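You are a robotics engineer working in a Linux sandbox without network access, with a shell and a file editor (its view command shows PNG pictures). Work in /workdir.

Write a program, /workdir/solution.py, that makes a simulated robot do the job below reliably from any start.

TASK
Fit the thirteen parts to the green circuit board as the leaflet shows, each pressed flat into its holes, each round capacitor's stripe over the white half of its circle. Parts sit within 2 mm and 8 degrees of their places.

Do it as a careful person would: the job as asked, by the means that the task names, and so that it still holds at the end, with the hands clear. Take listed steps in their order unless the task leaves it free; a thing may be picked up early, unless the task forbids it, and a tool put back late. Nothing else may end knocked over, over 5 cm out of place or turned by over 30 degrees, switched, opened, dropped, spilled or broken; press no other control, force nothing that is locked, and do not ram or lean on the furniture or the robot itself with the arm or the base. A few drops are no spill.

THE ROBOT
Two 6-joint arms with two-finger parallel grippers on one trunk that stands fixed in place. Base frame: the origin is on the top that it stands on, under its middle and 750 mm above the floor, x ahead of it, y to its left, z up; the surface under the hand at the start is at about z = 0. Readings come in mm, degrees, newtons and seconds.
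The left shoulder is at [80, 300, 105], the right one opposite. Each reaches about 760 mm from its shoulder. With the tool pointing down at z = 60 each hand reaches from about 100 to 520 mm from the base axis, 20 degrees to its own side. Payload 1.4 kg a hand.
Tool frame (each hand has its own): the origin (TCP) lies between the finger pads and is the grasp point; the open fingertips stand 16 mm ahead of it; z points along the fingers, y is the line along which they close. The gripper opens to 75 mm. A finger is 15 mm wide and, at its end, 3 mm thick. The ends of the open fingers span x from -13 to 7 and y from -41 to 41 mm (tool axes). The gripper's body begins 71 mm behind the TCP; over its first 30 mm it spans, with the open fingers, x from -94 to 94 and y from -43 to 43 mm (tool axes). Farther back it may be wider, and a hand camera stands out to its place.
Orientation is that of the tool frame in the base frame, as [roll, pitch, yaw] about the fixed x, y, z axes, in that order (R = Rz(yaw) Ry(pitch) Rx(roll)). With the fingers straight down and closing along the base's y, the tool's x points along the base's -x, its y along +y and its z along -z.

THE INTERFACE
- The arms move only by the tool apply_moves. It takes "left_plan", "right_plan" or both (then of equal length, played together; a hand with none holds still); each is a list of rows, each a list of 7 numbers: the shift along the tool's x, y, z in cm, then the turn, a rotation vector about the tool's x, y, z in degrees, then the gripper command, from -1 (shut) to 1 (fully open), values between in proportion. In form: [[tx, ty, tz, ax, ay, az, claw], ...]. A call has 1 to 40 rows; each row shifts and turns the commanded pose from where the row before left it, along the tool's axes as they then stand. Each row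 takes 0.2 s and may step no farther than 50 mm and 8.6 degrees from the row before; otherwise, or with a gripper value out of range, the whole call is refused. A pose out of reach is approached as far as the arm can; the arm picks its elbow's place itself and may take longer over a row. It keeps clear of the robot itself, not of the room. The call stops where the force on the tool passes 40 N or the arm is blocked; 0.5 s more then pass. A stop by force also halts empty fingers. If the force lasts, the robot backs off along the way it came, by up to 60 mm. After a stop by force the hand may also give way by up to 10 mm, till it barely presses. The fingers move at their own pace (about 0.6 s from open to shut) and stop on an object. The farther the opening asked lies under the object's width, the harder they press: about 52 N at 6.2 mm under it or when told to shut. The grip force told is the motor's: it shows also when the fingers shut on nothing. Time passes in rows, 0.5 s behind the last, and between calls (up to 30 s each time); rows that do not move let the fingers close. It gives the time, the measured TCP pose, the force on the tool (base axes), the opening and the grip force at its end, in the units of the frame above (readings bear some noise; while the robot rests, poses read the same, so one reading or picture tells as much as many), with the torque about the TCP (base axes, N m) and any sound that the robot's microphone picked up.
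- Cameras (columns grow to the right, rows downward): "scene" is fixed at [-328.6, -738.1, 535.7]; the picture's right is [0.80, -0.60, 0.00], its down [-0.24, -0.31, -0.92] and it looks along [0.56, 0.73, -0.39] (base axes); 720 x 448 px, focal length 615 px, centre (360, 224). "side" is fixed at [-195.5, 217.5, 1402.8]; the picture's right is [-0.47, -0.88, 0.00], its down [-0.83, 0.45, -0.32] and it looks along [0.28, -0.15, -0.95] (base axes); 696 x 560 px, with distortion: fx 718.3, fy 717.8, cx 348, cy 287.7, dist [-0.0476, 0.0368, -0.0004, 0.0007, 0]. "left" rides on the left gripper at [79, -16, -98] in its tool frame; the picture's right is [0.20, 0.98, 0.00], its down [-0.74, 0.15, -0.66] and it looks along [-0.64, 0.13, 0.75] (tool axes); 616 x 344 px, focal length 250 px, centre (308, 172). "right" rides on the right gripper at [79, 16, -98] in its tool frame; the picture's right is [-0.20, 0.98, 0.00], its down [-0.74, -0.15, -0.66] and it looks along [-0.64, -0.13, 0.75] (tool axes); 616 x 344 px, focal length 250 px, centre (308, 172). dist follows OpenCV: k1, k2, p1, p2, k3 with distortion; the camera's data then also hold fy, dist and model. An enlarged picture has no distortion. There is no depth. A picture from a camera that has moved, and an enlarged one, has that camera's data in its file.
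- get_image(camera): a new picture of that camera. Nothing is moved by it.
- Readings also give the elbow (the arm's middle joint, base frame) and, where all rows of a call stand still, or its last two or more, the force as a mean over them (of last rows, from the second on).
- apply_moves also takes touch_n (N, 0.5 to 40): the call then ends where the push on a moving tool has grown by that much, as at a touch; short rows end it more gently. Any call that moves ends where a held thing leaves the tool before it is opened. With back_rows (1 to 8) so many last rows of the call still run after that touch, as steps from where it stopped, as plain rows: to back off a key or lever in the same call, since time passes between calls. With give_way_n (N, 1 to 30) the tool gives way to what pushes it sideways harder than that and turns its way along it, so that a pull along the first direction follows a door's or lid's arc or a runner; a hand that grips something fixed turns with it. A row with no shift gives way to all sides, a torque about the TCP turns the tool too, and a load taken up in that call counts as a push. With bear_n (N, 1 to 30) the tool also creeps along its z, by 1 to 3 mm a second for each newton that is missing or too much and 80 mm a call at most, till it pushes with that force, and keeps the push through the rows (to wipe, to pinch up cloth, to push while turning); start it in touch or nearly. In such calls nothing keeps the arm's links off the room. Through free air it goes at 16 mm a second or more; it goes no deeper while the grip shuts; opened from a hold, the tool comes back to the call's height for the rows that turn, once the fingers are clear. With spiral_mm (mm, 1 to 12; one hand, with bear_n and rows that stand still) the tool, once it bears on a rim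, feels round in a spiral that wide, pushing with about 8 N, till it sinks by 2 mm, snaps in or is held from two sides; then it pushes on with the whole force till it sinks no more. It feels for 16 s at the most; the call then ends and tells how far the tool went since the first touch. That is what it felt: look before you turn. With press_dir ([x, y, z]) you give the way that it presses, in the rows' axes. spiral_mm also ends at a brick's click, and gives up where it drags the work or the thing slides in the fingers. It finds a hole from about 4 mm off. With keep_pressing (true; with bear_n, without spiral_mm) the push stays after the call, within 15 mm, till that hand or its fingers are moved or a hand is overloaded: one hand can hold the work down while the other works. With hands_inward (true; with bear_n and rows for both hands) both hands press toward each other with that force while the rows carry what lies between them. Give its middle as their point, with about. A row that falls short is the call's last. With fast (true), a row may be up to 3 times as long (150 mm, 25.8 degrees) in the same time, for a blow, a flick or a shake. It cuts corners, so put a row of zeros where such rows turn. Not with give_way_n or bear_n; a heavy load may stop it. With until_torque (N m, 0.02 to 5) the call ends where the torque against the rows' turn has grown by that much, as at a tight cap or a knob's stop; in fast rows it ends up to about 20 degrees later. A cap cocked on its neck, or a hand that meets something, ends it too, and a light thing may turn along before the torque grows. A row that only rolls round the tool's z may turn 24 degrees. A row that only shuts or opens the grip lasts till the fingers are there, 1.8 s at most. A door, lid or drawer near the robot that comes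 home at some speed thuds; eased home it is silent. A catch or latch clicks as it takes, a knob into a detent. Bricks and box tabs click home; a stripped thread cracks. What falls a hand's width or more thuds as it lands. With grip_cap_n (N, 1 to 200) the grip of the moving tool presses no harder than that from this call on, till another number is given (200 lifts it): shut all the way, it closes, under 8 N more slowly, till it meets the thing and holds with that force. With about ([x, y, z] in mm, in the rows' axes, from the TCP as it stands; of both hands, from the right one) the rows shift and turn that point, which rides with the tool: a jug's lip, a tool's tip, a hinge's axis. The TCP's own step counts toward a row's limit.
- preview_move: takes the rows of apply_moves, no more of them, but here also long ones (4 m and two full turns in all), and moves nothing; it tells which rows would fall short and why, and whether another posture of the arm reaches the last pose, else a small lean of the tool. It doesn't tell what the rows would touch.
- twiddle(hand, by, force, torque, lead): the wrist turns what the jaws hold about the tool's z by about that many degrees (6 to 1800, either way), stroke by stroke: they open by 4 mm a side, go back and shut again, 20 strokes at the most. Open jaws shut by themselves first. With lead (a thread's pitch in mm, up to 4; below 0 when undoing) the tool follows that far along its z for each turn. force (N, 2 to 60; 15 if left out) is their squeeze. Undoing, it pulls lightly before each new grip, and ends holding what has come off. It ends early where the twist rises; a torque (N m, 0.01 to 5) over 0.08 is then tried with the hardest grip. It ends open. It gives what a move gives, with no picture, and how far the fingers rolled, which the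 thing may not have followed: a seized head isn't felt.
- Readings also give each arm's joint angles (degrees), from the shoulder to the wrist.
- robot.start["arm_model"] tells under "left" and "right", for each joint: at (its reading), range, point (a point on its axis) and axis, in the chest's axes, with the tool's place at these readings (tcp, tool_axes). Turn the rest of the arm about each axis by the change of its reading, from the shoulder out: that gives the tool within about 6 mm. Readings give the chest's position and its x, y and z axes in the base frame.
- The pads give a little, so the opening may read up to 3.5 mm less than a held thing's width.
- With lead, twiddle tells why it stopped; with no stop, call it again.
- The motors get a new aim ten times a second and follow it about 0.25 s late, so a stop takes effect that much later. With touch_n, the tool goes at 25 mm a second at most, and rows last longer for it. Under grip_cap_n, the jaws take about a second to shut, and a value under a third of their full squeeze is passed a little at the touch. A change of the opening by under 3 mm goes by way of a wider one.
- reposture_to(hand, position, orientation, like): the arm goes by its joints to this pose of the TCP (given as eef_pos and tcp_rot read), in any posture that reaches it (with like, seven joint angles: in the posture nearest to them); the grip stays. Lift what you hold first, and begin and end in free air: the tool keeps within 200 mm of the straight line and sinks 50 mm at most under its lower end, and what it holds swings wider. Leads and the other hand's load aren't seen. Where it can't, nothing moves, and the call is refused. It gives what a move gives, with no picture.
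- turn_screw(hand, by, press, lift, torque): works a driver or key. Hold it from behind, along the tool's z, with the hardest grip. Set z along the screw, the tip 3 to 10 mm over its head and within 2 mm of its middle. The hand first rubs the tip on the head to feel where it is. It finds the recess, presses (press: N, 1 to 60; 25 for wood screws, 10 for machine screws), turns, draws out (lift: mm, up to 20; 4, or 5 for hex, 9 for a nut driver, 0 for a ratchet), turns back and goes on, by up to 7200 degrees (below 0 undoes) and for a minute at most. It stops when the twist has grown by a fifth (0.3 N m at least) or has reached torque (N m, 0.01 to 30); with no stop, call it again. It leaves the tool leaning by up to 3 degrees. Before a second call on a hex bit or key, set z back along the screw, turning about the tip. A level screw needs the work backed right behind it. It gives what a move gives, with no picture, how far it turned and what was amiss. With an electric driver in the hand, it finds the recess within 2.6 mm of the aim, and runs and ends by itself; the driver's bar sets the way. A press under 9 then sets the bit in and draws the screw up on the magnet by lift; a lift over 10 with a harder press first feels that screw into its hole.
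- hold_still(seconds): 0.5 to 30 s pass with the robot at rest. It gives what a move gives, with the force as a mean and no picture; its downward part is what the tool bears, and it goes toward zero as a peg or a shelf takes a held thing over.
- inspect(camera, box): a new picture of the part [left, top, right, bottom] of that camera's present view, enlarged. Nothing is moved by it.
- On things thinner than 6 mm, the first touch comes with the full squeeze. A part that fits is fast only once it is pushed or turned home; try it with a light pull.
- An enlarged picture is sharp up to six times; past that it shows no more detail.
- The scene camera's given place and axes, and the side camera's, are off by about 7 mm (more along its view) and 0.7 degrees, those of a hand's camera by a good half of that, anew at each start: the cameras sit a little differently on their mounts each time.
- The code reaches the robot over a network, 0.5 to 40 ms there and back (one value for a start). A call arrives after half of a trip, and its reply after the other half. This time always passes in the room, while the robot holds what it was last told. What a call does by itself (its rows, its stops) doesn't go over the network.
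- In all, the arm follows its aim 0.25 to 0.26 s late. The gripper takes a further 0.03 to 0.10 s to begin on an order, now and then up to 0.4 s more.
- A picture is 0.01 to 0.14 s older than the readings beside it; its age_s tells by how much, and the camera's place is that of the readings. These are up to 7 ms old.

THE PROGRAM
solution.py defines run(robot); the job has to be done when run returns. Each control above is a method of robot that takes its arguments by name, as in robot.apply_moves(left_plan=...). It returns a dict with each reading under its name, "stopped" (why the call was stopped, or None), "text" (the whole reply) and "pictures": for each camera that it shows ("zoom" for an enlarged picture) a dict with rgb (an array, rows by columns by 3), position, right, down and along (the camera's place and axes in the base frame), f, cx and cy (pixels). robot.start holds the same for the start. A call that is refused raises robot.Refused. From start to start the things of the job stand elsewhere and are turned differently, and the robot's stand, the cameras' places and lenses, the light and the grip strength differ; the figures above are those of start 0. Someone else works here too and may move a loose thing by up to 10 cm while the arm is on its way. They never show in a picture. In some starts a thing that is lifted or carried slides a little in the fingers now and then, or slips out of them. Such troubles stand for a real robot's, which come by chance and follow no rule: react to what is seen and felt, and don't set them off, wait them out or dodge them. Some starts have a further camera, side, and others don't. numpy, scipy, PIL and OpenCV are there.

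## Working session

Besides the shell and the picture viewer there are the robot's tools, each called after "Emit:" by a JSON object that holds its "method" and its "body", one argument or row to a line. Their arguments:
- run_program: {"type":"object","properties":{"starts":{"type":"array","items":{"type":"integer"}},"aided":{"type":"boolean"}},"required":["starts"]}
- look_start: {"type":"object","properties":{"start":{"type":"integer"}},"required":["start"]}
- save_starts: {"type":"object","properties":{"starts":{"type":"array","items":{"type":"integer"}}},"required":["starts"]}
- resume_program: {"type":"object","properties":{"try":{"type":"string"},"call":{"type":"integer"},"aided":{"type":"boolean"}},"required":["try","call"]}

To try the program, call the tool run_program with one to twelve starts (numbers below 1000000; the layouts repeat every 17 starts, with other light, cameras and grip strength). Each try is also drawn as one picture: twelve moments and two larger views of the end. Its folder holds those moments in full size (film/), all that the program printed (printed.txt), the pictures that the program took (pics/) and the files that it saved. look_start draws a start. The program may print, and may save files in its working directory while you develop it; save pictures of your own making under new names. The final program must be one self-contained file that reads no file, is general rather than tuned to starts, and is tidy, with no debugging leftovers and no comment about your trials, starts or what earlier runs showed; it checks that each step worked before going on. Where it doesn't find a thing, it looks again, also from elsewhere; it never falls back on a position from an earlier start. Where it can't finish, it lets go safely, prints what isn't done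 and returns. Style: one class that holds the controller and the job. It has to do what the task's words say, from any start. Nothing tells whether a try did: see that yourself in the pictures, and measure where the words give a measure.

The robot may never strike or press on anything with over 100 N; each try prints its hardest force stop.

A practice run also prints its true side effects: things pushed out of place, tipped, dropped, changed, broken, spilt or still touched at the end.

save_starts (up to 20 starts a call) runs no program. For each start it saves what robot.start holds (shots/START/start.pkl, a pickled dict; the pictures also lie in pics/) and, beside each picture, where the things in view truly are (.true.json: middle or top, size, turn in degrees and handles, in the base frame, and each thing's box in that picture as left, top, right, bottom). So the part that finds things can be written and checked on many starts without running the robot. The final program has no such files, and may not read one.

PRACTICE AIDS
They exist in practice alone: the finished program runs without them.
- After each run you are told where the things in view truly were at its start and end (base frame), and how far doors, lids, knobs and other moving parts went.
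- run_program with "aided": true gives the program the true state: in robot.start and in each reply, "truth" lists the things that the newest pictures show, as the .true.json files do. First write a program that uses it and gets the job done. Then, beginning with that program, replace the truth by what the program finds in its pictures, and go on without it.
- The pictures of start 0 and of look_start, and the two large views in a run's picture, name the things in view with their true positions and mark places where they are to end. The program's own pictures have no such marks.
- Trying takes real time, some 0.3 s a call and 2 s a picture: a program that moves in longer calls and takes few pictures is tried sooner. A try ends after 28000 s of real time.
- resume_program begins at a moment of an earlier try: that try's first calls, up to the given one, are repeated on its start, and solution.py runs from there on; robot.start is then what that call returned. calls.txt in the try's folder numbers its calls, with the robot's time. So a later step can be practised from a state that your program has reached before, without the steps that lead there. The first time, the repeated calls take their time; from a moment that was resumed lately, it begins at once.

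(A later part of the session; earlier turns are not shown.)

Emit:
{"method": "run_program", "body": {
  "starts": [34,35,36,37,38,39,40,41]
}}

```text
start 34: the program ran to its end; ended at 1730 s after 1299 calls; force stops 0; side effects: none; picture: runs/022_start34/film.png
truly, at the start (base frame, mm): black mains inlet middle [102.0, 91.0, 8.0], turned -80.0 degrees; yellow film capacitor middle [99.0, 155.0, 5.0], turned -158.0 degrees; blue varistor middle [369.0, -25.0, 4.0], turned -114.0 degrees; mains choke middle [331.0, 337.0, 14.0], turned -103.0 degrees; large black capacitor middle [173.0, 55.0, 18.0], turned -27.0 degrees; silver heat sink middle [112.0, 9.0, 7.0], turned 173.0 degrees; yellow transformer middle [338.0, 73.0, 21.0], turned 179.0 degrees; black heat sink middle [177.0, -85.0, 7.0], turned 135.0 degrees; green terminal block middle [201.0, -139.0, 8.0], turned 62.0 degrees; copper rod coil middle [345.0, -215.0, 7.0], turned -133.0 degrees; small green capacitor middle [374.0, -186.0, 6.0], turned -131.0 degrees; small green capacitor middle [412.0, -289.0, 6.0], turned 53.0 degrees; small green capacitor middle [421.0, -360.0, 6.0], turned 65.0 degrees; small spares box middle [445.0, 299.0, 51.0], turned -91.0 degrees; small spares box middle [448.0, 235.0, 51.0], turned -90.0 degrees; small spares box middle [451.0, 363.0, 51.0], turned -92.0 degrees
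truly, at the end (base frame, mm): black mains inlet middle [251.0, 28.0, 27.0], turned -91.0 degrees; yellow film capacitor middle [297.0, 24.0, 29.0], turned -91.0 degrees; blue varistor middle [159.0, -30.0, 4.0], turned 18.0 degrees; mains choke middle [109.0, 104.0, 14.0], turned -8.0 degrees; large black capacitor middle [259.0, -26.0, 35.0], turned -21.0 degrees; silver heat sink middle [110.0, 9.0, 7.0], turned 179.0 degrees; yellow transformer middle [275.0, -93.0, 35.0], turned -90.0 degrees; black heat sink middle [122.0, -103.0, 7.0], turned -98.0 degrees; green terminal block middle [301.0, -170.0, 27.0], turned -91.0 degrees; copper rod coil middle [269.0, -160.0, 31.0], turned -97.0 degrees; small green capacitor middle [241.0, -160.0, 32.0], turned -88.0 degrees; small green capacitor middle [412.0, -289.0, 6.0], turned 53.0 degrees; small green capacitor middle [421.0, -360.0, 6.0], turned 65.0 degrees; yellow-label adapter lead middle [249.0, -581.0, 4.0]; yellow-label wall adapter middle [346.0, -554.0, 13.0], turned -94.0 degrees; yellow-ring barrel plug middle [352.0, -613.0, 6.0], turned -94.0 degrees

start 35: the program ran to its end; ended at 1609 s after 1228 calls; force stops 0; side effects: none; picture: runs/022_start35/film.png
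truly, at the start (base frame, mm): black mains inlet middle [130.0, 220.0, 8.0], turned 17.0 degrees; yellow film capacitor middle [289.0, 259.0, 19.0], turned -145.0 degrees; blue varistor middle [118.0, 167.0, 4.0], turned -98.0 degrees; mains choke middle [231.0, 442.0, 14.0], turned 34.0 degrees; large black capacitor middle [334.0, 457.0, 18.0], turned 60.0 degrees; silver heat sink middle [373.0, 77.0, 7.0], turned -52.0 degrees; yellow transformer middle [149.0, 113.0, 17.0], turned -10.0 degrees; black heat sink middle [403.0, -250.0, 7.0], turned -84.0 degrees; green terminal block middle [360.0, -43.0, 6.0], turned 132.0 degrees; copper rod coil middle [145.0, -212.0, 7.0], turned 174.0 degrees; small green capacitor middle [106.0, -6.0, 6.0], turned 156.0 degrees; small green capacitor middle [318.0, -106.0, 6.0], turned 75.0 degrees; small green capacitor middle [157.0, -9.0, 6.0], turned -99.0 degrees; small spares box middle [448.0, 335.0, 51.0], turned -90.0 degrees; small spares box middle [445.0, 335.0, 17.0], turned -92.0 degrees; small spares box middle [445.0, 399.0, 51.0], turned -91.0 degrees
truly, at the end (base frame, mm): black mains inlet middle [130.0, 220.0, 8.0], turned 17.0 degrees; yellow film capacitor middle [297.0, 124.0, 29.0], turned 90.0 degrees; blue varistor middle [297.0, 94.0, 30.0], turned -90.0 degrees; mains choke middle [251.0, 92.0, 31.0], turned -90.0 degrees; large black capacitor middle [136.0, 74.0, 18.0], turned -65.0 degrees; silver heat sink middle [330.0, 50.0, 30.0], turned -88.0 degrees; yellow transformer middle [275.0, 7.0, 35.0], turned -90.0 degrees; black heat sink middle [157.0, 117.0, 7.0], turned -117.0 degrees; green terminal block middle [234.0, -111.0, 6.0], turned 138.0 degrees; copper rod coil middle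 [269.0, -60.0, 31.0], turned -95.0 degrees; small green capacitor middle [106.0, -6.0, 6.0], turned 156.0 degrees; small green capacitor middle [240.0, -60.0, 33.0], turned -122.0 degrees; small green capacitor middle [142.0, -71.0, 6.0], turned 78.0 degrees; yellow-label adapter lead middle [249.0, -481.0, 4.0]; yellow-label wall adapter middle [346.0, -454.0, 13.0], turned -94.0 degrees; red-label wall adapter middle [346.0, -589.0, 13.0], turned -87.0 degrees

start 36: the program ran to its end; ended at 1731 s after 1369 calls; force stops 0; side effects: none; picture: runs/022_start36/film.png
truly, at the start (base frame, mm): black mains inlet middle [175.0, 190.0, 8.0], turned -130.0 degrees; yellow film capacitor middle [149.0, 37.0, 5.0], turned -178.0 degrees; blue varistor middle [339.0, 540.0, 4.0], turned -155.0 degrees; mains choke middle [241.0, 522.0, 14.0], turned 36.0 degrees; large black capacitor middle [167.0, 263.0, 13.0], turned -2.0 degrees; silver heat sink middle [157.0, 340.0, 7.0], turned -118.0 degrees; yellow transformer middle [70.0, 483.0, 17.0], turned -121.0 degrees; black heat sink middle [342.0, -208.0, 10.0], turned 92.0 degrees; green terminal block middle [355.0, -6.0, 6.0], turned 106.0 degrees; copper rod coil middle [188.0, 45.0, 7.0], turned 98.0 degrees; small green capacitor middle [103.0, -79.0, 6.0], turned -171.0 degrees; small green capacitor middle [146.0, -210.0, 6.0], turned -84.0 degrees; small green capacitor middle [260.0, -274.0, 6.0], turned 175.0 degrees; yellow-label wall adapter middle [346.0, -354.0, 13.0], turned -94.0 degrees; leaflet middle [482.0, 157.0, 133.0], turned -90.0 degrees; yellow-ring barrel plug middle [352.0, -413.0, 6.0], turned -94.0 degrees
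truly, at the end (base frame, mm): black mains inlet middle [251.0, 228.0, 27.0], turned -90.0 degrees; yellow film capacitor middle [297.0, 224.0, 29.0], turned -89.0 degrees; blue varistor middle [297.0, 194.0, 30.0], turned -89.0 degrees; mains choke middle [251.0, 192.0, 31.0], turned -90.0 degrees; large black capacitor middle [232.0, 79.0, 34.0], turned -29.0 degrees; silver heat sink middle [302.0, 163.0, 40.0], turned 84.0 degrees; yellow transformer middle [275.0, 107.0, 35.0], turned -90.0 degrees; black heat sink middle [342.0, -208.0, 10.0], turned 92.0 degrees; green terminal block middle [258.0, -19.0, 6.0], turned 117.0 degrees; copper rod coil middle [275.0, 45.0, 29.0], turned -44.0 degrees; small green capacitor middle [269.0, 69.0, 32.0], turned -90.0 degrees; small green capacitor middle [255.0, 44.0, 28.0], turned -162.0 degrees; small green capacitor middle [260.0, -274.0, 6.0], turned 175.0 degrees; leaflet middle [482.0, 157.0, 133.0], turned -90.0 degrees; small spares box middle [445.0, 499.0, 51.0], turned -91.0 degrees; small spares box middle [451.0, 563.0, 51.0], turned -92.0 degrees

start 37: the program ran to its end; ended at 1783 s after 1461 calls; force stops 0; side effects: none; picture: runs/022_start37/film.png
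truly, at the start (base frame, mm): black mains inlet middle [222.0, 277.0, 8.0], turned -111.0 degrees; yellow film capacitor middle [374.0, 252.0, 5.0], turned 157.0 degrees; blue varistor middle [313.0, 417.0, 18.0], turned 91.0 degrees; mains choke middle [279.0, 539.0, 14.0], turned 66.0 degrees; large black capacitor middle [140.0, 141.0, 18.0], turned -15.0 degrees; silver heat sink middle [120.0, 429.0, 7.0], turned -154.0 degrees; yellow transformer middle [269.0, 274.0, 20.0], turned 91.0 degrees; black heat sink middle [249.0, -224.0, 7.0], turned 11.0 degrees; green terminal block middle [322.0, -23.0, 6.0], turned -7.0 degrees; copper rod coil middle [143.0, 48.0, 7.0], turned -126.0 degrees; small green capacitor middle [157.0, -245.0, 6.0], turned 165.0 degrees; small green capacitor middle [142.0, -26.0, 6.0], turned 4.0 degrees; small green capacitor middle [383.0, -237.0, 6.0], turned -77.0 degrees; yellow-label wall adapter middle [346.0, -354.0, 13.0], turned -94.0 degrees; small spares box middle [448.0, 435.0, 51.0], turned -90.0 degrees; yellow-ring barrel plug middle [352.0, -413.0, 6.0], turned -94.0 degrees
truly, at the end (base frame, mm): black mains inlet middle [222.0, 277.0, 8.0], turned -111.0 degrees; yellow film capacitor middle [297.0, 224.0, 29.0], turned -89.0 degrees; blue varistor middle [283.0, 181.0, 26.0], turned -129.0 degrees; mains choke middle [251.0, 192.0, 31.0], turned -90.0 degrees; large black capacitor middle [140.0, 141.0, 18.0], turned -15.0 degrees; silver heat sink middle [120.0, 429.0, 7.0], turned -154.0 degrees; yellow transformer middle [269.0, 274.0, 20.0], turned 91.0 degrees; black heat sink middle [249.0, -224.0, 7.0], turned 11.0 degrees; green terminal block middle [322.0, -23.0, 6.0], turned -7.0 degrees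; copper rod coil middle [307.0, 62.0, 29.0], turned -36.0 degrees; small green capacitor middle [241.0, 69.0, 32.0], turned -90.0 degrees; small green capacitor middle [269.0, 69.0, 32.0], turned -95.0 degrees; small green capacitor middle [383.0, -237.0, 6.0], turned -77.0 degrees; red-label wall adapter middle [346.0, -489.0, 13.0], turned -87.0 degrees; yellow-label adapter lead middle [249.0, -381.0, 4.0]; yellow-label wall adapter middle [346.0, -354.0, 13.0], turned -94.0 degrees

start 38: the program ran to its end; ended at 1530 s after 1107 calls; force stops 0; side effects: none; picture: runs/022_start38/film.png
truly, at the start (base frame, mm): black mains inlet middle [82.0, 627.0, 8.0], turned -133.0 degrees; yellow film capacitor middle [320.0, 818.0, 5.0], turned 108.0 degrees; blue varistor middle [145.0, 747.0, 4.0], turned 81.0 degrees; mains choke middle [301.0, 786.0, 12.0], turned 168.0 degrees; large black capacitor middle [87.0, 781.0, 18.0], turned -8.0 degrees; silver heat sink middle [368.0, 567.0, 7.0], turned -48.0 degrees; yellow transformer middle [339.0, 633.0, 27.0], turned 180.0 degrees; black heat sink middle [132.0, 470.0, 7.0], turned 51.0 degrees; green terminal block middle [427.0, 49.0, 6.0], turned 116.0 degrees; copper rod coil middle [185.0, 403.0, 7.0], turned -52.0 degrees; small green capacitor middle [436.0, 191.0, 6.0], turned -18.0 degrees; small green capacitor middle [266.0, 23.0, 6.0], turned 91.0 degrees; small green capacitor middle [216.0, 15.0, 6.0], turned -165.0 degrees; red-label wall adapter middle [346.0, -189.0, 13.0], turned -87.0 degrees; yellow-ring barrel plug middle [352.0, -113.0, 6.0], turned -94.0 degrees; burn-in chart middle [609.0, -180.0, 94.0], turned -90.0 degrees
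truly, at the end (base frame, mm): black mains inlet middle [138.0, 16.0, 8.0], turned -163.0 degrees; yellow film capacitor middle [320.0, 818.0, 5.0], turned 108.0 degrees; blue varistor middle [297.0, 494.0, 30.0], turned 90.0 degrees; mains choke middle [303.0, 786.0, 12.0], turned 78.0 degrees; large black capacitor middle [55.0, 836.0, 17.0], turned -66.0 degrees; silver heat sink middle [265.0, -67.0, 9.0], turned 18.0 degrees; yellow transformer middle [275.0, 407.0, 35.0], turned -90.0 degrees; black heat sink middle [329.0, 405.0, 41.0], turned 90.0 degrees; green terminal block middle [263.0, 62.0, 6.0], turned 104.0 degrees; copper rod coil middle [269.0, 340.0, 31.0], turned -96.0 degrees; small green capacitor middle [341.0, 33.0, 6.0], turned -48.0 degrees; small green capacitor middle [272.0, 33.0, 6.0], turned 61.0 degrees; small green capacitor middle [216.0, 15.0, 6.0], turned -165.0 degrees; leaflet middle [494.0, 436.0, 133.0], turned -90.0 degrees; small spares box middle [448.0, 735.0, 51.0], turned -90.0 degrees; small spares box middle [445.0, 735.0, 17.0], turned -92.0 degrees

start 39: the program ran to its end; ended at 1363 s after 1033 calls; force stops 0; side effects: none; picture: runs/022_start39/film.png
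truly, at the start (base frame, mm): black mains inlet middle [335.0, 479.0, 20.0], turned -173.0 degrees; yellow film capacitor middle [288.0, 328.0, 5.0], turned 91.0 degrees; blue varistor middle [169.0, 265.0, 4.0], turned 117.0 degrees; mains choke middle [195.0, 210.0, 14.0], turned 109.0 degrees; large black capacitor middle [110.0, 399.0, 18.0], turned 30.0 degrees; silver heat sink middle [196.0, 545.0, 7.0], turned -138.0 degrees; yellow transformer middle [133.0, 198.0, 17.0], turned 174.0 degrees; black heat sink middle [386.0, -147.0, 11.0], turned -139.0 degrees; green terminal block middle [153.0, -158.0, 6.0], turned 71.0 degrees; copper rod coil middle [208.0, -166.0, 7.0], turned -86.0 degrees; small green capacitor middle [261.0, -246.0, 6.0], turned -120.0 degrees; small green capacitor middle [218.0, 38.0, 6.0], turned 137.0 degrees; small green capacitor middle [119.0, 90.0, 6.0], turned 12.0 degrees; yellow-label wall adapter middle [346.0, -304.0, 13.0], turned -94.0 degrees; yellow-ring barrel plug middle [352.0, -363.0, 6.0], turned -94.0 degrees; leaflet middle [506.0, 190.0, 133.0], turned -90.0 degrees
truly, at the end (base frame, mm): black mains inlet middle [335.0, 479.0, 20.0], turned -173.0 degrees; yellow film capacitor middle [297.0, 274.0, 29.0], turned -89.0 degrees; blue varistor middle [169.0, 265.0, 4.0], turned 117.0 degrees; mains choke middle [251.0, 242.0, 31.0], turned 90.0 degrees; large black capacitor middle [110.0, 399.0, 18.0], turned 30.0 degrees; silver heat sink middle [114.0, 125.0, 7.0], turned -82.0 degrees; yellow transformer middle [275.0, 157.0, 35.0], turned -90.0 degrees; black heat sink middle [119.0, -115.0, 7.0], turned -90.0 degrees; green terminal block middle [301.0, 80.0, 27.0], turned -90.0 degrees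; copper rod coil middle [269.0, 90.0, 31.0], turned 88.0 degrees; small green capacitor middle [261.0, -246.0, 6.0], turned -120.0 degrees; small green capacitor middle [204.0, 38.0, 6.0], turned 141.0 degrees; small green capacitor middle [122.0, 33.0, 6.0], turned 65.0 degrees; red-label wall adapter middle [346.0, -439.0, 13.0], turned -87.0 degrees; yellow-label adapter lead middle [249.0, -331.0, 4.0]; small spares box middle [445.0, 549.0, 51.0], turned -91.0 degrees

start 40: the program ran to its end; ended at 1451 s after 1071 calls; force stops 0; side effects: none; picture: runs/022_start40/film.png
truly, at the start (base frame, mm): black mains inlet middle [229.0, 305.0, 8.0], turned -77.0 degrees; yellow film capacitor middle [36.0, 73.0, 5.0], turned -109.0 degrees; blue varistor middle [372.0, 77.0, 4.0], turned 179.0 degrees; mains choke middle [159.0, -53.0, 14.0], turned -15.0 degrees; large black capacitor middle [101.0, -48.0, 18.0], turned -36.0 degrees; silver heat sink middle [354.0, 308.0, 7.0], turned 69.0 degrees; yellow transformer middle [334.0, 152.0, 27.0], turned -80.0 degrees; black heat sink middle [130.0, -395.0, 7.0], turned 124.0 degrees; green terminal block middle [127.0, 23.0, 6.0], turned 52.0 degrees; copper rod coil middle [134.0, -182.0, 7.0], turned 163.0 degrees; small green capacitor middle [350.0, -10.0, 6.0], turned -148.0 degrees; small green capacitor middle [431.0, -313.0, 6.0], turned -54.0 degrees; small green capacitor middle [115.0, -229.0, 6.0], turned -43.0 degrees; small spares box middle [445.0, 299.0, 51.0], turned -91.0 degrees; small spares box middle [448.0, 235.0, 51.0], turned -90.0 degrees; small spares box middle [451.0, 363.0, 51.0], turned -92.0 degrees
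truly, at the end (base frame, mm): black mains inlet middle [251.0, 28.0, 27.0], turned -90.0 degrees; yellow film capacitor middle [36.0, 73.0, 5.0], turned -109.0 degrees; blue varistor middle [297.0, -6.0, 30.0], turned -90.0 degrees; mains choke middle [149.0, -4.0, 14.0], turned -153.0 degrees; large black capacitor middle [121.0, 49.0, 17.0], turned 31.0 degrees; silver heat sink middle [384.0, -34.0, 7.0], turned -99.0 degrees; yellow transformer middle [335.0, 152.0, 27.0], turned -80.0 degrees; black heat sink middle [130.0, -395.0, 7.0], turned 124.0 degrees; green terminal block middle [301.0, -170.0, 27.0], turned -91.0 degrees; copper rod coil middle [269.0, -160.0, 31.0], turned -89.0 degrees; small green capacitor middle [114.0, 107.0, 6.0], turned -99.0 degrees; small green capacitor middle [431.0, -313.0, 6.0], turned -54.0 degrees; small green capacitor middle [156.0, -97.0, 6.0], turned 91.0 degrees; yellow-label adapter lead middle [249.0, -581.0, 4.0]; yellow-label wall adapter middle [346.0, -554.0, 13.0], turned -94.0 degrees; yellow-ring barrel plug middle [352.0, -613.0, 6.0], turned -94.0 degrees

start 41: the program ran to its end; ended at 1508 s after 1156 calls; force stops 0; side effects: none; picture: runs/022_start41/film.png
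truly, at the start (base frame, mm): black mains inlet middle [88.0, -13.0, 8.0], turned 130.0 degrees; yellow film capacitor middle [145.0, 179.0, 5.0], turned -111.0 degrees; blue varistor middle [38.0, 166.0, 4.0], turned 163.0 degrees; mains choke middle [169.0, 91.0, 14.0], turned 61.0 degrees; large black capacitor middle [128.0, 376.0, 18.0], turned 104.0 degrees; silver heat sink middle [365.0, 147.0, 8.0], turned 55.0 degrees; yellow transformer middle [347.0, 396.0, 17.0], turned -134.0 degrees; black heat sink middle [147.0, -57.0, 7.0], turned -71.0 degrees; green terminal block middle [7.0, -160.0, 6.0], turned 121.0 degrees; copper rod coil middle [296.0, -340.0, 7.0], turned 42.0 degrees; small green capacitor middle [481.0, -214.0, 6.0], turned 95.0 degrees; small green capacitor middle [178.0, -71.0, 6.0], turned -162.0 degrees; small green capacitor middle [186.0, -159.0, 25.0], turned 46.0 degrees; small spares box middle [448.0, 335.0, 51.0], turned -90.0 degrees; small spares box middle [445.0, 335.0, 17.0], turned -92.0 degrees; small spares box middle [445.0, 399.0, 51.0], turned -91.0 degrees
truly, at the end (base frame, mm): black mains inlet middle [251.0, 128.0, 27.0], turned -90.0 degrees; yellow film capacitor middle [297.0, 124.0, 29.0], turned 90.0 degrees; blue varistor middle [37.0, 162.0, 4.0], turned 162.0 degrees; mains choke middle [251.0, 94.0, 36.0], turned 90.0 degrees; large black capacitor middle [128.0, 376.0, 18.0], turned 104.0 degrees; silver heat sink middle [365.0, 147.0, 8.0], turned 55.0 degrees; yellow transformer middle [347.0, 396.0, 17.0], turned -134.0 degrees; black heat sink middle [306.0, -32.0, 36.0], turned -90.0 degrees; green terminal block middle [301.0, -70.0, 27.0], turned -90.0 degrees; copper rod coil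 middle [269.0, -60.0, 31.0], turned -91.0 degrees; small green capacitor middle [241.0, -60.0, 33.0], turned -65.0 degrees; small green capacitor middle [269.0, -31.0, 32.0], turned -90.0 degrees; small green capacitor middle [186.0, -159.0, 25.0], turned 46.0 degrees; yellow-label adapter lead middle [249.0, -481.0, 4.0]; yellow-label wall adapter middle [346.0, -454.0, 13.0], turned -94.0 degrees; yellow-ring barrel plug middle [352.0, -513.0, 6.0], turned -94.0 degrees
```

```bash
cd /workdir && for s in 34 35 36 37; do echo "#### $s"; grep -E "=====|TROUBLE|FAILED|surveyed|scanned|end rss|Error" runs/022_start$s/log.txt | sed -E "s/'//g; s/ cpu [0-9]+//" | cut -c1-150; done
```

```text
#### 34
[190 211s] scanned 16
[396 467s] surveyed, lacking [large capacitor, silver heat sink] oddments 7
[396 467s] ========= terminal
[441 524s] ========= inlet
[476 561s] ========= varistor
  TROUBLE Trouble the right fingers did not get to their place @ [advance, pick, pick, dock, dock]
  TROUBLE Trouble the right fingers did not get to their place @ [advance, hand_over, hand_over, dock, dock]
  TROUBLE Trouble the right fingers did not get to their place @ [advance, hand_over, hand_over, dock, dock]
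  TROUBLE Trouble the right fingers did not get to their place @ [advance, hand_over, hand_over, dock, dock]
[545 693s] FAILED varistor
[545 693s] ========= film capacitor
  TROUBLE Trouble the right fingers did not get to their place @ [advance, hand_over, hand_over, dock, dock]
  TROUBLE Trouble the right fingers did not get to their place @ [advance, hand_over, hand_over, dock, dock]
[635 801s] ========= coil
[692 884s] ========= choke
  TROUBLE Trouble the choke doesnt show in the left hand @ [advance, insert, insert, regard_both, regard_held]
  TROUBLE Trouble the choke doesnt show in the left hand @ [advance, insert, insert, regard_both, regard_held]
  TROUBLE Trouble the choke doesnt show in the left hand @ [advance, insert, insert, regard_both, regard_held]
  TROUBLE Trouble the choke doesnt show in the left hand @ [advance, insert, insert, regard_both, regard_held]
[738 941s] FAILED choke
[738 941s] ========= small capacitor
  TROUBLE Trouble the small capacitor doesnt show in the left hand @ [advance, hand_over, hand_over, regard_held]
  TROUBLE Missing the small capacitor is not where it was @ [advance, hand_over, hand_over, regard]
  TROUBLE Trouble the small capacitor doesnt show in the left hand @ [advance, hand_over, hand_over, regard_held]
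  TROUBLE Missing the small capacitor is not where it was @ [advance, hand_over, hand_over, regard]
[776 995s] FAILED small capacitor
[776 995s] ========= small capacitor
  TROUBLE Missing the small capacitor is not where it was @ [advance, hand_over, hand_over, regard]
  TROUBLE Missing the small capacitor is not where it was @ [advance, hand_over, hand_over, regard]
  TROUBLE Missing the small capacitor is not where it was @ [advance, hand_over, hand_over, regard]
  TROUBLE Missing the small capacitor is not where it was @ [advance, hand_over, hand_over, regard]
[840 1099s] FAILED small capacitor
[840 1099s] ========= small capacitor
  TROUBLE Missing the small capacitor is not where it was @ [advance, hand_over, hand_over, regard]
  TROUBLE Trouble the boards print doesnt show @ [advance, insert, insert, regard_both, regard_board, regard_board]
[942 1220s] ========= transformer
[979 1272s] ========= large capacitor
[1031 1336s] scanned 16
[1055 1363s] surveyed, lacking [] oddments 5
  TROUBLE Trouble the right fingers did not get to their place @ [advance, pick, pick, dock, dock]
  TROUBLE Trouble the large capacitor doesnt show in the right hand @ [advance, insert, insert, regard_both, regard_held]
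  TROUBLE Trouble the large capacitor doesnt show in the right hand @ [advance, insert, insert, regard_both, regard_held]
  TROUBLE Trouble no free spot for the large capacitor @ [put_down]
[1131 1470s] FAILED large capacitor
[1131 1470s] ========= silver heat sink
  TROUBLE Missing the silver heat sink is not where it was @ [advance, pick, pick, regard]
  TROUBLE Missing the silver heat sink is not where it was @ [advance, pick, pick, regard]
  TROUBLE Missing the silver heat sink is not where it was @ [advance, pick, pick, regard]
[1186 1552s] scanned 5
[1224 1594s] surveyed, lacking [large capacitor, silver heat sink] oddments 5
[1224 1594s] FAILED silver heat sink
[1224 1594s] ========= black heat sink
  TROUBLE Trouble the right fingers did not get to their place @ [advance, hand_over, hand_over, dock, dock]
  TROUBLE Trouble the right fingers did not get to their place @ [advance, hand_over, hand_over, dock, dock]
  TROUBLE Trouble the right fingers did not get to their place @ [advance, hand_over, hand_over, dock, dock]
  TROUBLE Trouble the right fingers did not get to their place @ [advance, hand_over, hand_over, dock, dock]
[1297 1724s] FAILED black heat sink
[1299 1730s] end rss 224
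#### 35
[191 225s] scanned 16
[381 444s] surveyed, lacking [terminal] oddments 4
[381 444s] ========= terminal
[433 507s] scanned 16
[463 544s] surveyed, lacking [] oddments 5
  TROUBLE Missing the terminal is not where it was @ [advance, pick, pick, regard]
  TROUBLE Trouble the left fingers did not get to their place @ [advance, hand_over, hand_over, dock, dock]
  TROUBLE Trouble no free spot for the terminal @ [advance, put_down, put_down]
  TROUBLE Trouble no free spot for the terminal @ [put_down]
[524 638s] FAILED terminal
[524 638s] ========= inlet
  TROUBLE NoWay no free way for the left arm @ [advance, pick, pick, approach, travel]
  TROUBLE NoWay no free way for the left arm @ [advance, pick, pick, approach, travel]
  TROUBLE NoWay no free way for the left arm @ [advance, pick, pick, approach, travel]
  TROUBLE NoWay no free way for the right arm @ [advance, pick, pick, approach, travel]
[530 644s] FAILED inlet
[530 644s] ========= varistor
[596 732s] ========= film capacitor
  TROUBLE Trouble the film capacitor doesnt show in the right hand @ [advance, insert, insert, regard_both, regard_held]
[671 828s] ========= coil
[745 927s] ========= choke
[808 1000s] ========= small capacitor
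  TROUBLE Missing the small capacitor is not where it was @ [advance, hand_over, hand_over, regard]
  TROUBLE Missing the small capacitor is not where it was @ [advance, hand_over, hand_over, regard]
  TROUBLE Missing the small capacitor is not where it was @ [advance, hand_over, hand_over, regard]
  TROUBLE Missing the small capacitor is not where it was @ [advance, hand_over, hand_over, regard]
[859 1077s] FAILED small capacitor
[859 1077s] ========= small capacitor
  TROUBLE Missing the small capacitor is not where it was @ [advance, hand_over, hand_over, regard]
  TROUBLE Missing the small capacitor is not where it was @ [advance, hand_over, hand_over, regard]
  TROUBLE Missing the small capacitor is not where it was @ [advance, hand_over, hand_over, regard]
  TROUBLE Missing the small capacitor is not where it was @ [advance, hand_over, hand_over, regard]
[919 1174s] FAILED small capacitor
[919 1174s] ========= small capacitor
  TROUBLE Trouble the right fingers did not get to their place @ [advance, pick, pick, dock, dock]
[1037 1323s] ========= transformer
[1084 1382s] ========= large capacitor
  TROUBLE Trouble the large capacitor doesnt show in the left hand @ [advance, insert, insert, regard_both, regard_held]
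  TROUBLE Trouble the large capacitor doesnt show in the left hand @ [advance, insert, insert, regard_both, regard_held]
  TROUBLE Trouble the large capacitor doesnt show in the left hand @ [advance, insert, insert, regard_both, regard_held]
  TROUBLE Trouble the large capacitor doesnt show in the left hand @ [advance, insert, insert, regard_both, regard_held]
[1125 1442s] FAILED large capacitor
[1125 1442s] ========= silver heat sink
  TROUBLE Trouble the right fingers did not get to their place @ [advance, hand_over, hand_over, dock, dock]
  TROUBLE Trouble the silver heat sink doesnt show in the right hand @ [advance, insert, insert, regard_both, regard_held]
  TROUBLE Trouble the silver heat sink doesnt show in the right hand @ [advance, insert, insert, regard_both, regard_held]
  TROUBLE Trouble the silver heat sink doesnt show in the right hand @ [advance, insert, insert, regard_both, regard_held]
  TROUBLE Trouble no free spot for the silver heat sink @ [put_down]
[1181 1520s] FAILED silver heat sink
[1181 1520s] ========= black heat sink
  TROUBLE Trouble the right fingers did not get to their place @ [advance, pick, pick, dock, dock]
  TROUBLE NoWay no free way for the left arm @ [advance, hand_over, hand_over, approach, travel]
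  TROUBLE Missing the black heat sink is not where it was @ [advance, hand_over, hand_over, regard]
  TROUBLE Missing the black heat sink is not where it was @ [advance, hand_over, hand_over, regard]
  TROUBLE NoWay no free way for the left arm @ [put_down, rest, travel]
[1224 1595s] FAILED black heat sink
[1228 1609s] end rss 239
#### 36
[190 206s] scanned 16
[292 328s] surveyed, lacking [] oddments 7
[292 328s] ========= terminal
  TROUBLE Trouble the right fingers did not get to their place @ [advance, hand_over, hand_over, dock, dock]
  TROUBLE Trouble the right fingers did not get to their place @ [advance, hand_over, hand_over, dock, dock]
  TROUBLE Trouble the right fingers did not get to their place @ [advance, hand_over, hand_over, dock, dock]
  TROUBLE Trouble the boards print doesnt show @ [advance, insert, insert, regard_both, regard_board, regard_board]
  TROUBLE Trouble no free spot for the terminal @ [put_down]
[390 483s] FAILED terminal
[390 483s] ========= inlet
[427 529s] ========= varistor
  TROUBLE Trouble the boards print doesnt show @ [advance, insert, insert, regard_both, regard_board, regard_board]
[514 644s] ========= film capacitor
  TROUBLE Trouble the boards print doesnt show @ [advance, insert, insert, regard_both, regard_board, regard_board]
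  TROUBLE Trouble the boards print doesnt show @ [advance, insert, insert, regard_both, regard_board, regard_board]
  TROUBLE Trouble the boards print doesnt show @ [advance, insert, insert, regard_both, regard_board, regard_board]
[631 776s] ========= coil
  TROUBLE Trouble the coil did not go into its holes @ [advance, insert, insert]
  TROUBLE Trouble no free spot for the coil @ [put_down]
[895 1084s] FAILED coil
[895 1084s] ========= choke
[952 1151s] ========= small capacitor
  TROUBLE Missing the small capacitor is not where it was @ [advance, hand_over, hand_over, regard]
  TROUBLE Trouble the left fingers did not get to their place @ [advance, hand_over, hand_over, dock, dock]
  TROUBLE Trouble the left fingers did not get to their place @ [advance, hand_over, hand_over, dock, dock]
[1064 1304s] ========= small capacitor
  TROUBLE Trouble the small capacitor doesnt show in the right hand @ [advance, pick, pick, regard_held]
  TROUBLE Trouble the small capacitor doesnt show in the right hand @ [advance, hand_over, hand_over, regard_held]
  TROUBLE Trouble the small capacitor doesnt show in the right hand @ [advance, hand_over, hand_over, regard_held]
  TROUBLE Trouble the small capacitor doesnt show in the right hand @ [advance, hand_over, hand_over, regard_held]
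[1092 1347s] FAILED small capacitor
[1092 1347s] ========= small capacitor
  TROUBLE NoWay no free way for the left arm @ [advance, hand_over, hand_over, approach, travel]
[1167 1452s] ========= transformer
[1200 1492s] ========= large capacitor
  TROUBLE Trouble the large capacitor doesnt show in the right hand @ [advance, insert, insert, regard_both, regard_held]
  TROUBLE Trouble the large capacitor doesnt show in the right hand @ [advance, insert, insert, regard_both, regard_held]
  TROUBLE Trouble the large capacitor doesnt show in the right hand @ [advance, insert, insert, regard_both, regard_held]
  TROUBLE Trouble the large capacitor doesnt show in the right hand @ [advance, insert, insert, regard_both, regard_held]
  TROUBLE Trouble no free spot for the large capacitor @ [put_down]
[1257 1562s] FAILED large capacitor
[1257 1562s] ========= silver heat sink
  TROUBLE Missing no hand can take the silver heat sink @ [advance, pick, pick]
[1284 1607s] scanned 5
[1326 1671s] surveyed, lacking [large capacitor] oddments 7
  TROUBLE NoWay no free way for the left arm @ [advance, pick, pick, approach, travel]
  TROUBLE NoWay no free way for the left arm @ [advance, pick, pick, approach, travel]
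  TROUBLE Trouble the silver heat sink doesnt show in the right hand @ [advance, insert, insert, regard_both, regard_held]
  TROUBLE Trouble no free spot for the silver heat sink @ [put_down]
[1369 1731s] FAILED silver heat sink
[1369 1731s] ========= black heat sink
[1369 1731s] end rss 229
#### 37
[189 206s] scanned 16
[411 490s] surveyed, lacking [inlet, large capacitor, black heat sink] oddments 5
[411 490s] ========= terminal
  TROUBLE Missing no hand can take the terminal @ [advance, pick, pick]
  TROUBLE Missing no hand can take the terminal @ [advance, pick, pick]
  TROUBLE Missing no hand can take the terminal @ [advance, pick, pick]
  TROUBLE Missing no hand can take the terminal @ [advance, pick, pick]
[429 508s] FAILED terminal
[429 508s] ========= inlet
[481 572s] scanned 16
[716 894s] surveyed, lacking [large capacitor] oddments 6
[716 894s] FAILED inlet
[716 894s] ========= varistor
  TROUBLE Trouble the boards print doesnt show @ [advance, insert, insert, regard_both, regard_board, regard_board]
  TROUBLE Trouble no free spot for the varistor @ [advance, put_down, put_down]
  TROUBLE Trouble no free spot for the varistor @ [advance, put_down, put_down]
  TROUBLE Trouble no free spot for the varistor @ [advance, put_down, put_down]
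  TROUBLE Trouble no free spot for the varistor @ [put_down]
[772 964s] FAILED varistor
[772 964s] ========= film capacitor
  TROUBLE Trouble the left fingers did not get to their place @ [advance, pick, pick, dock, dock]
[873 1102s] ========= coil
  TROUBLE Trouble the coil did not go into its holes @ [advance, insert, insert]
  TROUBLE Trouble the coil did not go into its holes @ [advance, insert, insert]
  TROUBLE Trouble no free spot for the coil @ [put_down]
[1274 1549s] FAILED coil
[1274 1549s] ========= choke
[1333 1618s] ========= small capacitor
[1393 1694s] ========= small capacitor
[1461 1783s] ========= small capacitor
[1461 1783s] end rss 223
```

```bash
cd /workdir && cat runs/022_start*/log.txt | grep TROUBLE | sed -E "s/'//g; s/(left|right) //; s/the (small capacitor|large capacitor|film capacitor|silver heat sink|black heat sink|terminal|inlet|varistor|coil|choke|transformer)/X/" | sort | uniq -c | sort -rn; sed -n '/========= varistor/,/========= coil/p' runs/022_start34/log.txt | cut -c1-170 | head -90
```

```text
     50   TROUBLE Missing X is not where it was @ [advance, hand_over, hand_over, regard]
     38   TROUBLE Trouble X doesnt show in the hand @ [advance, insert, insert, regard_both, regard_held]
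     28   TROUBLE Trouble the fingers did not get to their place @ [advance, pick, pick, dock, dock]
     26   TROUBLE NoWay no free way for the arm @ [advance, pick, pick, approach, travel]
     23   TROUBLE Trouble the fingers did not get to their place @ [advance, hand_over, hand_over, dock, dock]
     17   TROUBLE Trouble X doesnt show in the hand @ [advance, hand_over, hand_over, regard_held]
     13   TROUBLE Trouble no free spot for X @ [put_down]
     11   TROUBLE Missing no hand can take X @ [advance, pick, pick]
     10   TROUBLE Missing X is not where it was @ [advance, pick, pick, regard]
      8   TROUBLE Trouble the boards print doesnt show @ [advance, insert, insert, regard_both, regard_board, regard_board]
      6   TROUBLE Trouble no free spot for X @ [advance, put_down, put_down]
      4   TROUBLE Missing X is stuck @ [advance, pick, pick]
      3   TROUBLE Trouble X did not go into its holes @ [advance, insert, insert]
      2   TROUBLE Trouble the arm fell short @ [advance, pick, pick, dock, dock, glide, glide, follow, follow]
      2   TROUBLE Trouble X doesnt show in the hand @ [advance, pick, pick, regard_held]
      2   TROUBLE NoWay no free way for the arm @ [advance, hand_over, hand_over, approach, travel]
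      1   TROUBLE NoWay no free way for the arm @ [put_down, rest, travel]
      1   TROUBLE Missing X is not in the fingers @ [advance, hand_over, hand_over, travel, run_along, follow, follow, check_hold]
      1   TROUBLE Missing X is not in the fingers @ [advance, hand_over, hand_over, grasp, grasp, check_hold]
[476 561s cpu 49] ========= varistor
[476 561s cpu 49] pick
   plan right cost 5.8 at [370. -27.   3.] up [ 1.    0.01 -0.01] tip [-0.6  0.   3.4] lean 20 open 32
  trail call 480 right [ 1.04 -2.75 -0.06  3.18 -0.21  1.48] q [ 41.11  25.23  93.37  46.42  81.69 -22.85]
     #481 fit [-0.72  0.5  -0.06  0.54  0.33  0.13] sup 0.81 col 0.64 len 107 swell 0.3
  trail call 482 right [ 0.54 -2.46  2.13  3.32 -0.24  1.24] q [ 38.39  25.79  93.25  46.36  75.39 -22.93]
  trail call 483 right [-0.52 -4.28 -1.15  5.21 -3.35  1.97] q [ 39.7   25.43  93.68  46.04  77.7  -23.64]
       land [  3.92  12.42 -21.1   -2.78   0.37   1.74] room -2 F [-2.9, -4.6, 18.4]
  trail call 484 right [ 0.6  -2.4   1.89  3.55 -0.12 -0.54] q [ 38.45  25.85  93.02  46.59  75.51 -22.96]
  TROUBLE Trouble the right fingers did not get to their place @ ['advance', 'pick', 'pick', 'dock', 'dock']
  trail call 485 right [ 0.03  0.94  2.58 -1.37  0.03  0.1 ] q [ 38.51  23.46  87.7   55.02  75.44 -23.19]
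[485 580s cpu 51] pick
   plan left cost 6.5 at [370. -26.   4.] up [ 1.  0. -0.] tip [-3.  0. -4.] lean 0 open 32
     #490 fit [-1.32  0.43  0.02  0.55  0.44  0.12] sup 0.78 col 0.93 len 147 swell -0.2
       land [-1.98 -1.68  1.2   0.51 -0.01  0.36] room -4 F [3.1, -4.7, 1.8]
       land [-1.97 -0.15 -0.2   0.25  0.11  0.16] room -2 F [3.4, -4.2, -0.7]
     grasp opening 16.9 of 18.0 force 52
     #497 fit [ 0.34 -0.29  0.49 -0.01  0.21 -0.37] sup 0.81 col 0.92 len 85 swell -0.2
[497 604s cpu 54] hand_over left cost 5.1 taken tip [-2.  0. 13.] z [ 0.  0. -1.]
     #500 fit [-0.02 -0.45  0.06  0.19  0.54  0.03] sup 0.77 col 0.89 len 85 swell -0.2
     #503 fit [ 1.81  0.83  1.56  0.46 -1.75 -0.06] sup 0.76 col 0.37 len 81 swell -0.3
     #505 fit [ 1.13  0.69  1.7   0.24 -1.67 -0.79] sup 0.79 col 0.76 len 79 swell -0.3
       land [ -1.03 -10.77  -4.65   0.79  -0.08   1.3 ] room -4 F [-2.5, -5.9, 0.8]
  TROUBLE Trouble the right fingers did not get to their place @ ['advance', 'hand_over', 'hand_over', 'dock', 'dock']
[509 623s cpu 55] hand_over left cost 4.9 taken tip [ 0.   0.5 14.4] z [ 0.    0.34 -0.94]
     #514 fit [ 0.07 -0.37  0.1   0.35  0.09  0.05] sup 0.77 col 0.77 len 85 swell 0.8
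     #517 fit [-2.54 -1.47 -1.36 -1.54  0.02 -0.18] sup 0.75 col 0.76 len 91 swell -0.0
     #519 fit [-2.02 -2.15 -1.38 -1.54 -0.16 -0.31] sup 0.77 col 0.74 len 80 swell -0.1
       land [ 1.49  6.89 -1.35 -0.47  0.52  0.61] room -2 F [-2.3, -6.5, 0.5]
  TROUBLE Trouble the right fingers did not get to their place @ ['advance', 'hand_over', 'hand_over', 'dock', 'dock']
[523 648s cpu 56] hand_over left cost 4.7 taken tip [ 0.   0.5 14.4] z [ 0.    0.34 -0.94]
     #528 fit [-0.04 -0.24  0.   -0.36 -0.66 -0.15] sup 0.77 col 0.91 len 79 swell -0.1
     #531 fit [-1.83 -0.38 -0.59 -0.25 -0.13  0.39] sup 0.79 col 0.98 len 89 swell -0.1
     #533 fit [-0.94  0.27  0.32 -0.6  -0.21  0.39] sup 0.80 col 0.97 len 89 swell -0.2
       land [-3.94 11.15 -0.04 -1.47  0.06 -1.07] room -2 F [-3.1, -2.0, 1.9]
  TROUBLE Trouble the right fingers did not get to their place @ ['advance', 'hand_over', 'hand_over', 'dock', 'dock']
[537 673s cpu 56] put_down left
  trail call 539 right [ 0.01 -1.51  2.61 -1.6   0.75 -1.44] q [-55.68  -3.85  97.    75.56  89.11  -0.96]
  trail call 542 left [-0.02 -1.89 -2.2  -3.85 -1.81  0.24] q [ 65.7   15.09 110.39  46.79  85.47  83.57]
[545 693s cpu 57] FAILED varistor
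[545 693s cpu 57] ========= film capacitor
[545 693s cpu 57] pick
   plan left cost 4.5 at [ 99. 153.   5.] up [-1.    0.01 -0.02] tip [ 1.9 -0.  10.2] lean 19 open 40
     #548 fit [-0.09  0.68  0.16 -0.29  0.55 -0.25] sup 0.75 col 0.98 len 164 swell -0.3
       land [-0.14 -0.09 -1.14 -0.21 -0.42  0.29] room -11 F [-1.2, -1.2, 2.4]
     grasp opening 25.0 of 26.0 force 52
     #553 fit [-0.21 -0.25  0.2  -0.06  0.4  -0.6 ] sup 0.77 col 0.98 len 114 swell -0.4
[553 701s cpu 58] hand_over left cost 2.1 taken tip [-0.  -1.7  7.8] z [ 0.    0.17 -0.98]
     #556 fit [-0.04 -0.35  0.01 -0.48  0.7  -0.91] sup 0.78 col 0.99 len 115 swell 0.6
     #559 fit [ 0.39  1.11  0.09 -0.72  0.47 -0.7 ] sup 0.79 col 0.99 len 97 swell 0.1
     #561 fit [ 0.27  1.03  0.34 -0.73  0.08 -0.72] sup 0.72 col 0.99 len 69 swell -0.0
       land [ 3.67 -6.99 -1.33  0.55  0.23 -0.26] room -7 F [-3.2, -5.2, 0.7]
  TROUBLE Trouble the right fingers did not get to their place @ ['advance', 'hand_over', 'hand_over', 'dock', 'dock']
[565 716s cpu 58] hand_over left cost 2.1 taken tip [-0.  -2.   9.3] z [ 0.    0.17 -0.98]
     #570 fit [-0.   -0.28  0.05  0.01 -0.63 -0.58] sup 0.73 col 0.99 len 114 swell -0.3
     #573 fit [ 2.01  2.71 -0.44  0.   -0.4   0.07] sup 0.73 col 0.98 len 105 swell 0.6
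     #575 fit [ 0.93  2.82 -0.22 -0.3  -0.17 -0.11] sup 0.76 col 0.97 len 70 swell 0.3
  trail call 577 right [ 0.55 -0.67  2.67  0.73  1.02  0.66] q [ 63.75   0.62 146.76 -35.83  97.09  69.4 ]
       land [  6.3  -13.69  -3.25   1.56   0.73  -0.6 ] room -3 F [-4.1, -8.5, 0.9]
  TROUBLE Trouble the right fingers did not get to their place @ ['advance', 'hand_over', 'hand_over', 'dock', 'dock']
[579 735s cpu 58] hand_over left cost 2.1 taken tip [-0.  -1.7  7.8] z [ 0.    0.17 -0.98]
     #584 fit [-0.07 -0.22 -0.   -0.59 -0.5  -1.08] sup 0.79 col 0.97 len 113 swell -0.5
     #587 fit [ 1.18  2.21  0.17  0.14  0.05 -0.68] sup 0.73 col 0.98 len 103 swell 0.2
     #589 fit [ 1.2   2.29 -0.68  0.17  0.27 -0.4 ] sup 0.71 col 0.94 len 82 swell 0.5
       land [ 0.87 -5.89  0.98  0.19 -0.15 -0.06] room -8 F [-3.0, -4.1, 0.5]
       land [ 0.54 -2.47 -0.19  0.32 -0.25  0.23] room -5 F [-2.0, -3.4, -0.6]
       land [ 1.62 -0.77  0.06 -0.16 -0.01  0.02] room -5 F [-2.6, -3.6, 0.0]
     grasp opening 9.1 of 10.0 force 52
     #600 fit [ 0.44  0.15  0.78 -0.34 -0.23  0.05] sup 0.75 col 0.95 len 64 swell -0.5
[602 766s cpu 59] insert right tip [ 0.1 -3.   8.3] z [ 0.01  0.17 -0.99]
     #605 fit [-0.01  0.19  0.02 -0.35  0.13 -0.38] sup 0.61 col 0.90 len 64 swell 0.1
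     board moved [-0.81  0.29  0.3   0.14  0.02 -0.07]
     #607 fit [-0.03  0.19  0.02 -0.38 -0.11 -0.28] sup 0.59 col 0.93 len 65 swell -0.0
  trail call 610 right [ 0.53 -1.49  2.54 -1.79  0.92  1.09] q [50.78 31.97 78.02 67.31 94.03 47.81]
  trail call 614 right [ 0.56 -1.55  2.69 -1.79  1.13  1.22] q [50.81 31.91 78.17 67.31 94.24 47.95]
    line_up 7 bias [-0.14 -0.11 -1.11  0.96 -0.34 -0.15]
  ?? call 623 ['heard: snap']
  !! call 623 heard snap
    press 5.0 kin [-0.28 -0.49 -0.3   0.19 -0.12  0.06] F [0.8, -0.5, 7.2]
     #624 fit [-0.07  0.23 -0.   -0.78 -0.18 -0.29] sup 0.58 col 0.94 len 64 swell -0.4
     seat: off [-0.29  0.45 -0.18] turn [ 0.44  0.44 -0.05] ray [ 0.14  0.67 -0.73] axis at h 0.2 stray 0.4 t -0.6 HOME
  trail call 625 right [ 0.1  -4.62 -1.85 -0.58 -0.55 -0.09] q [51.64 31.21 81.91 62.96 97.12 51.19]
    press 14.0 kin [-0.54 -0.32 -0.41  0.49  0.26  0.23] F [-0.4, -0.6, 15.6]
     #626 fit [-0.    0.21  0.04 -0.6   0.18 -0.38] sup 0.57 col 0.95 len 64 swell -0.2
     seat: off [-0.23  0.42 -0.23] turn [0.27 0.25 0.01] ray [ 0.14  0.67 -0.73] axis at h 0.2 stray 0.3 t -0.5 HOME
[629 796s cpu 60] measure
   MEASURED film capacitor [-0.25 -0.11 -0.12 -0.34  0.3  -0.28]
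[635 801s cpu 60] done film capacitor
[635 801s cpu 60] ========= coil
```

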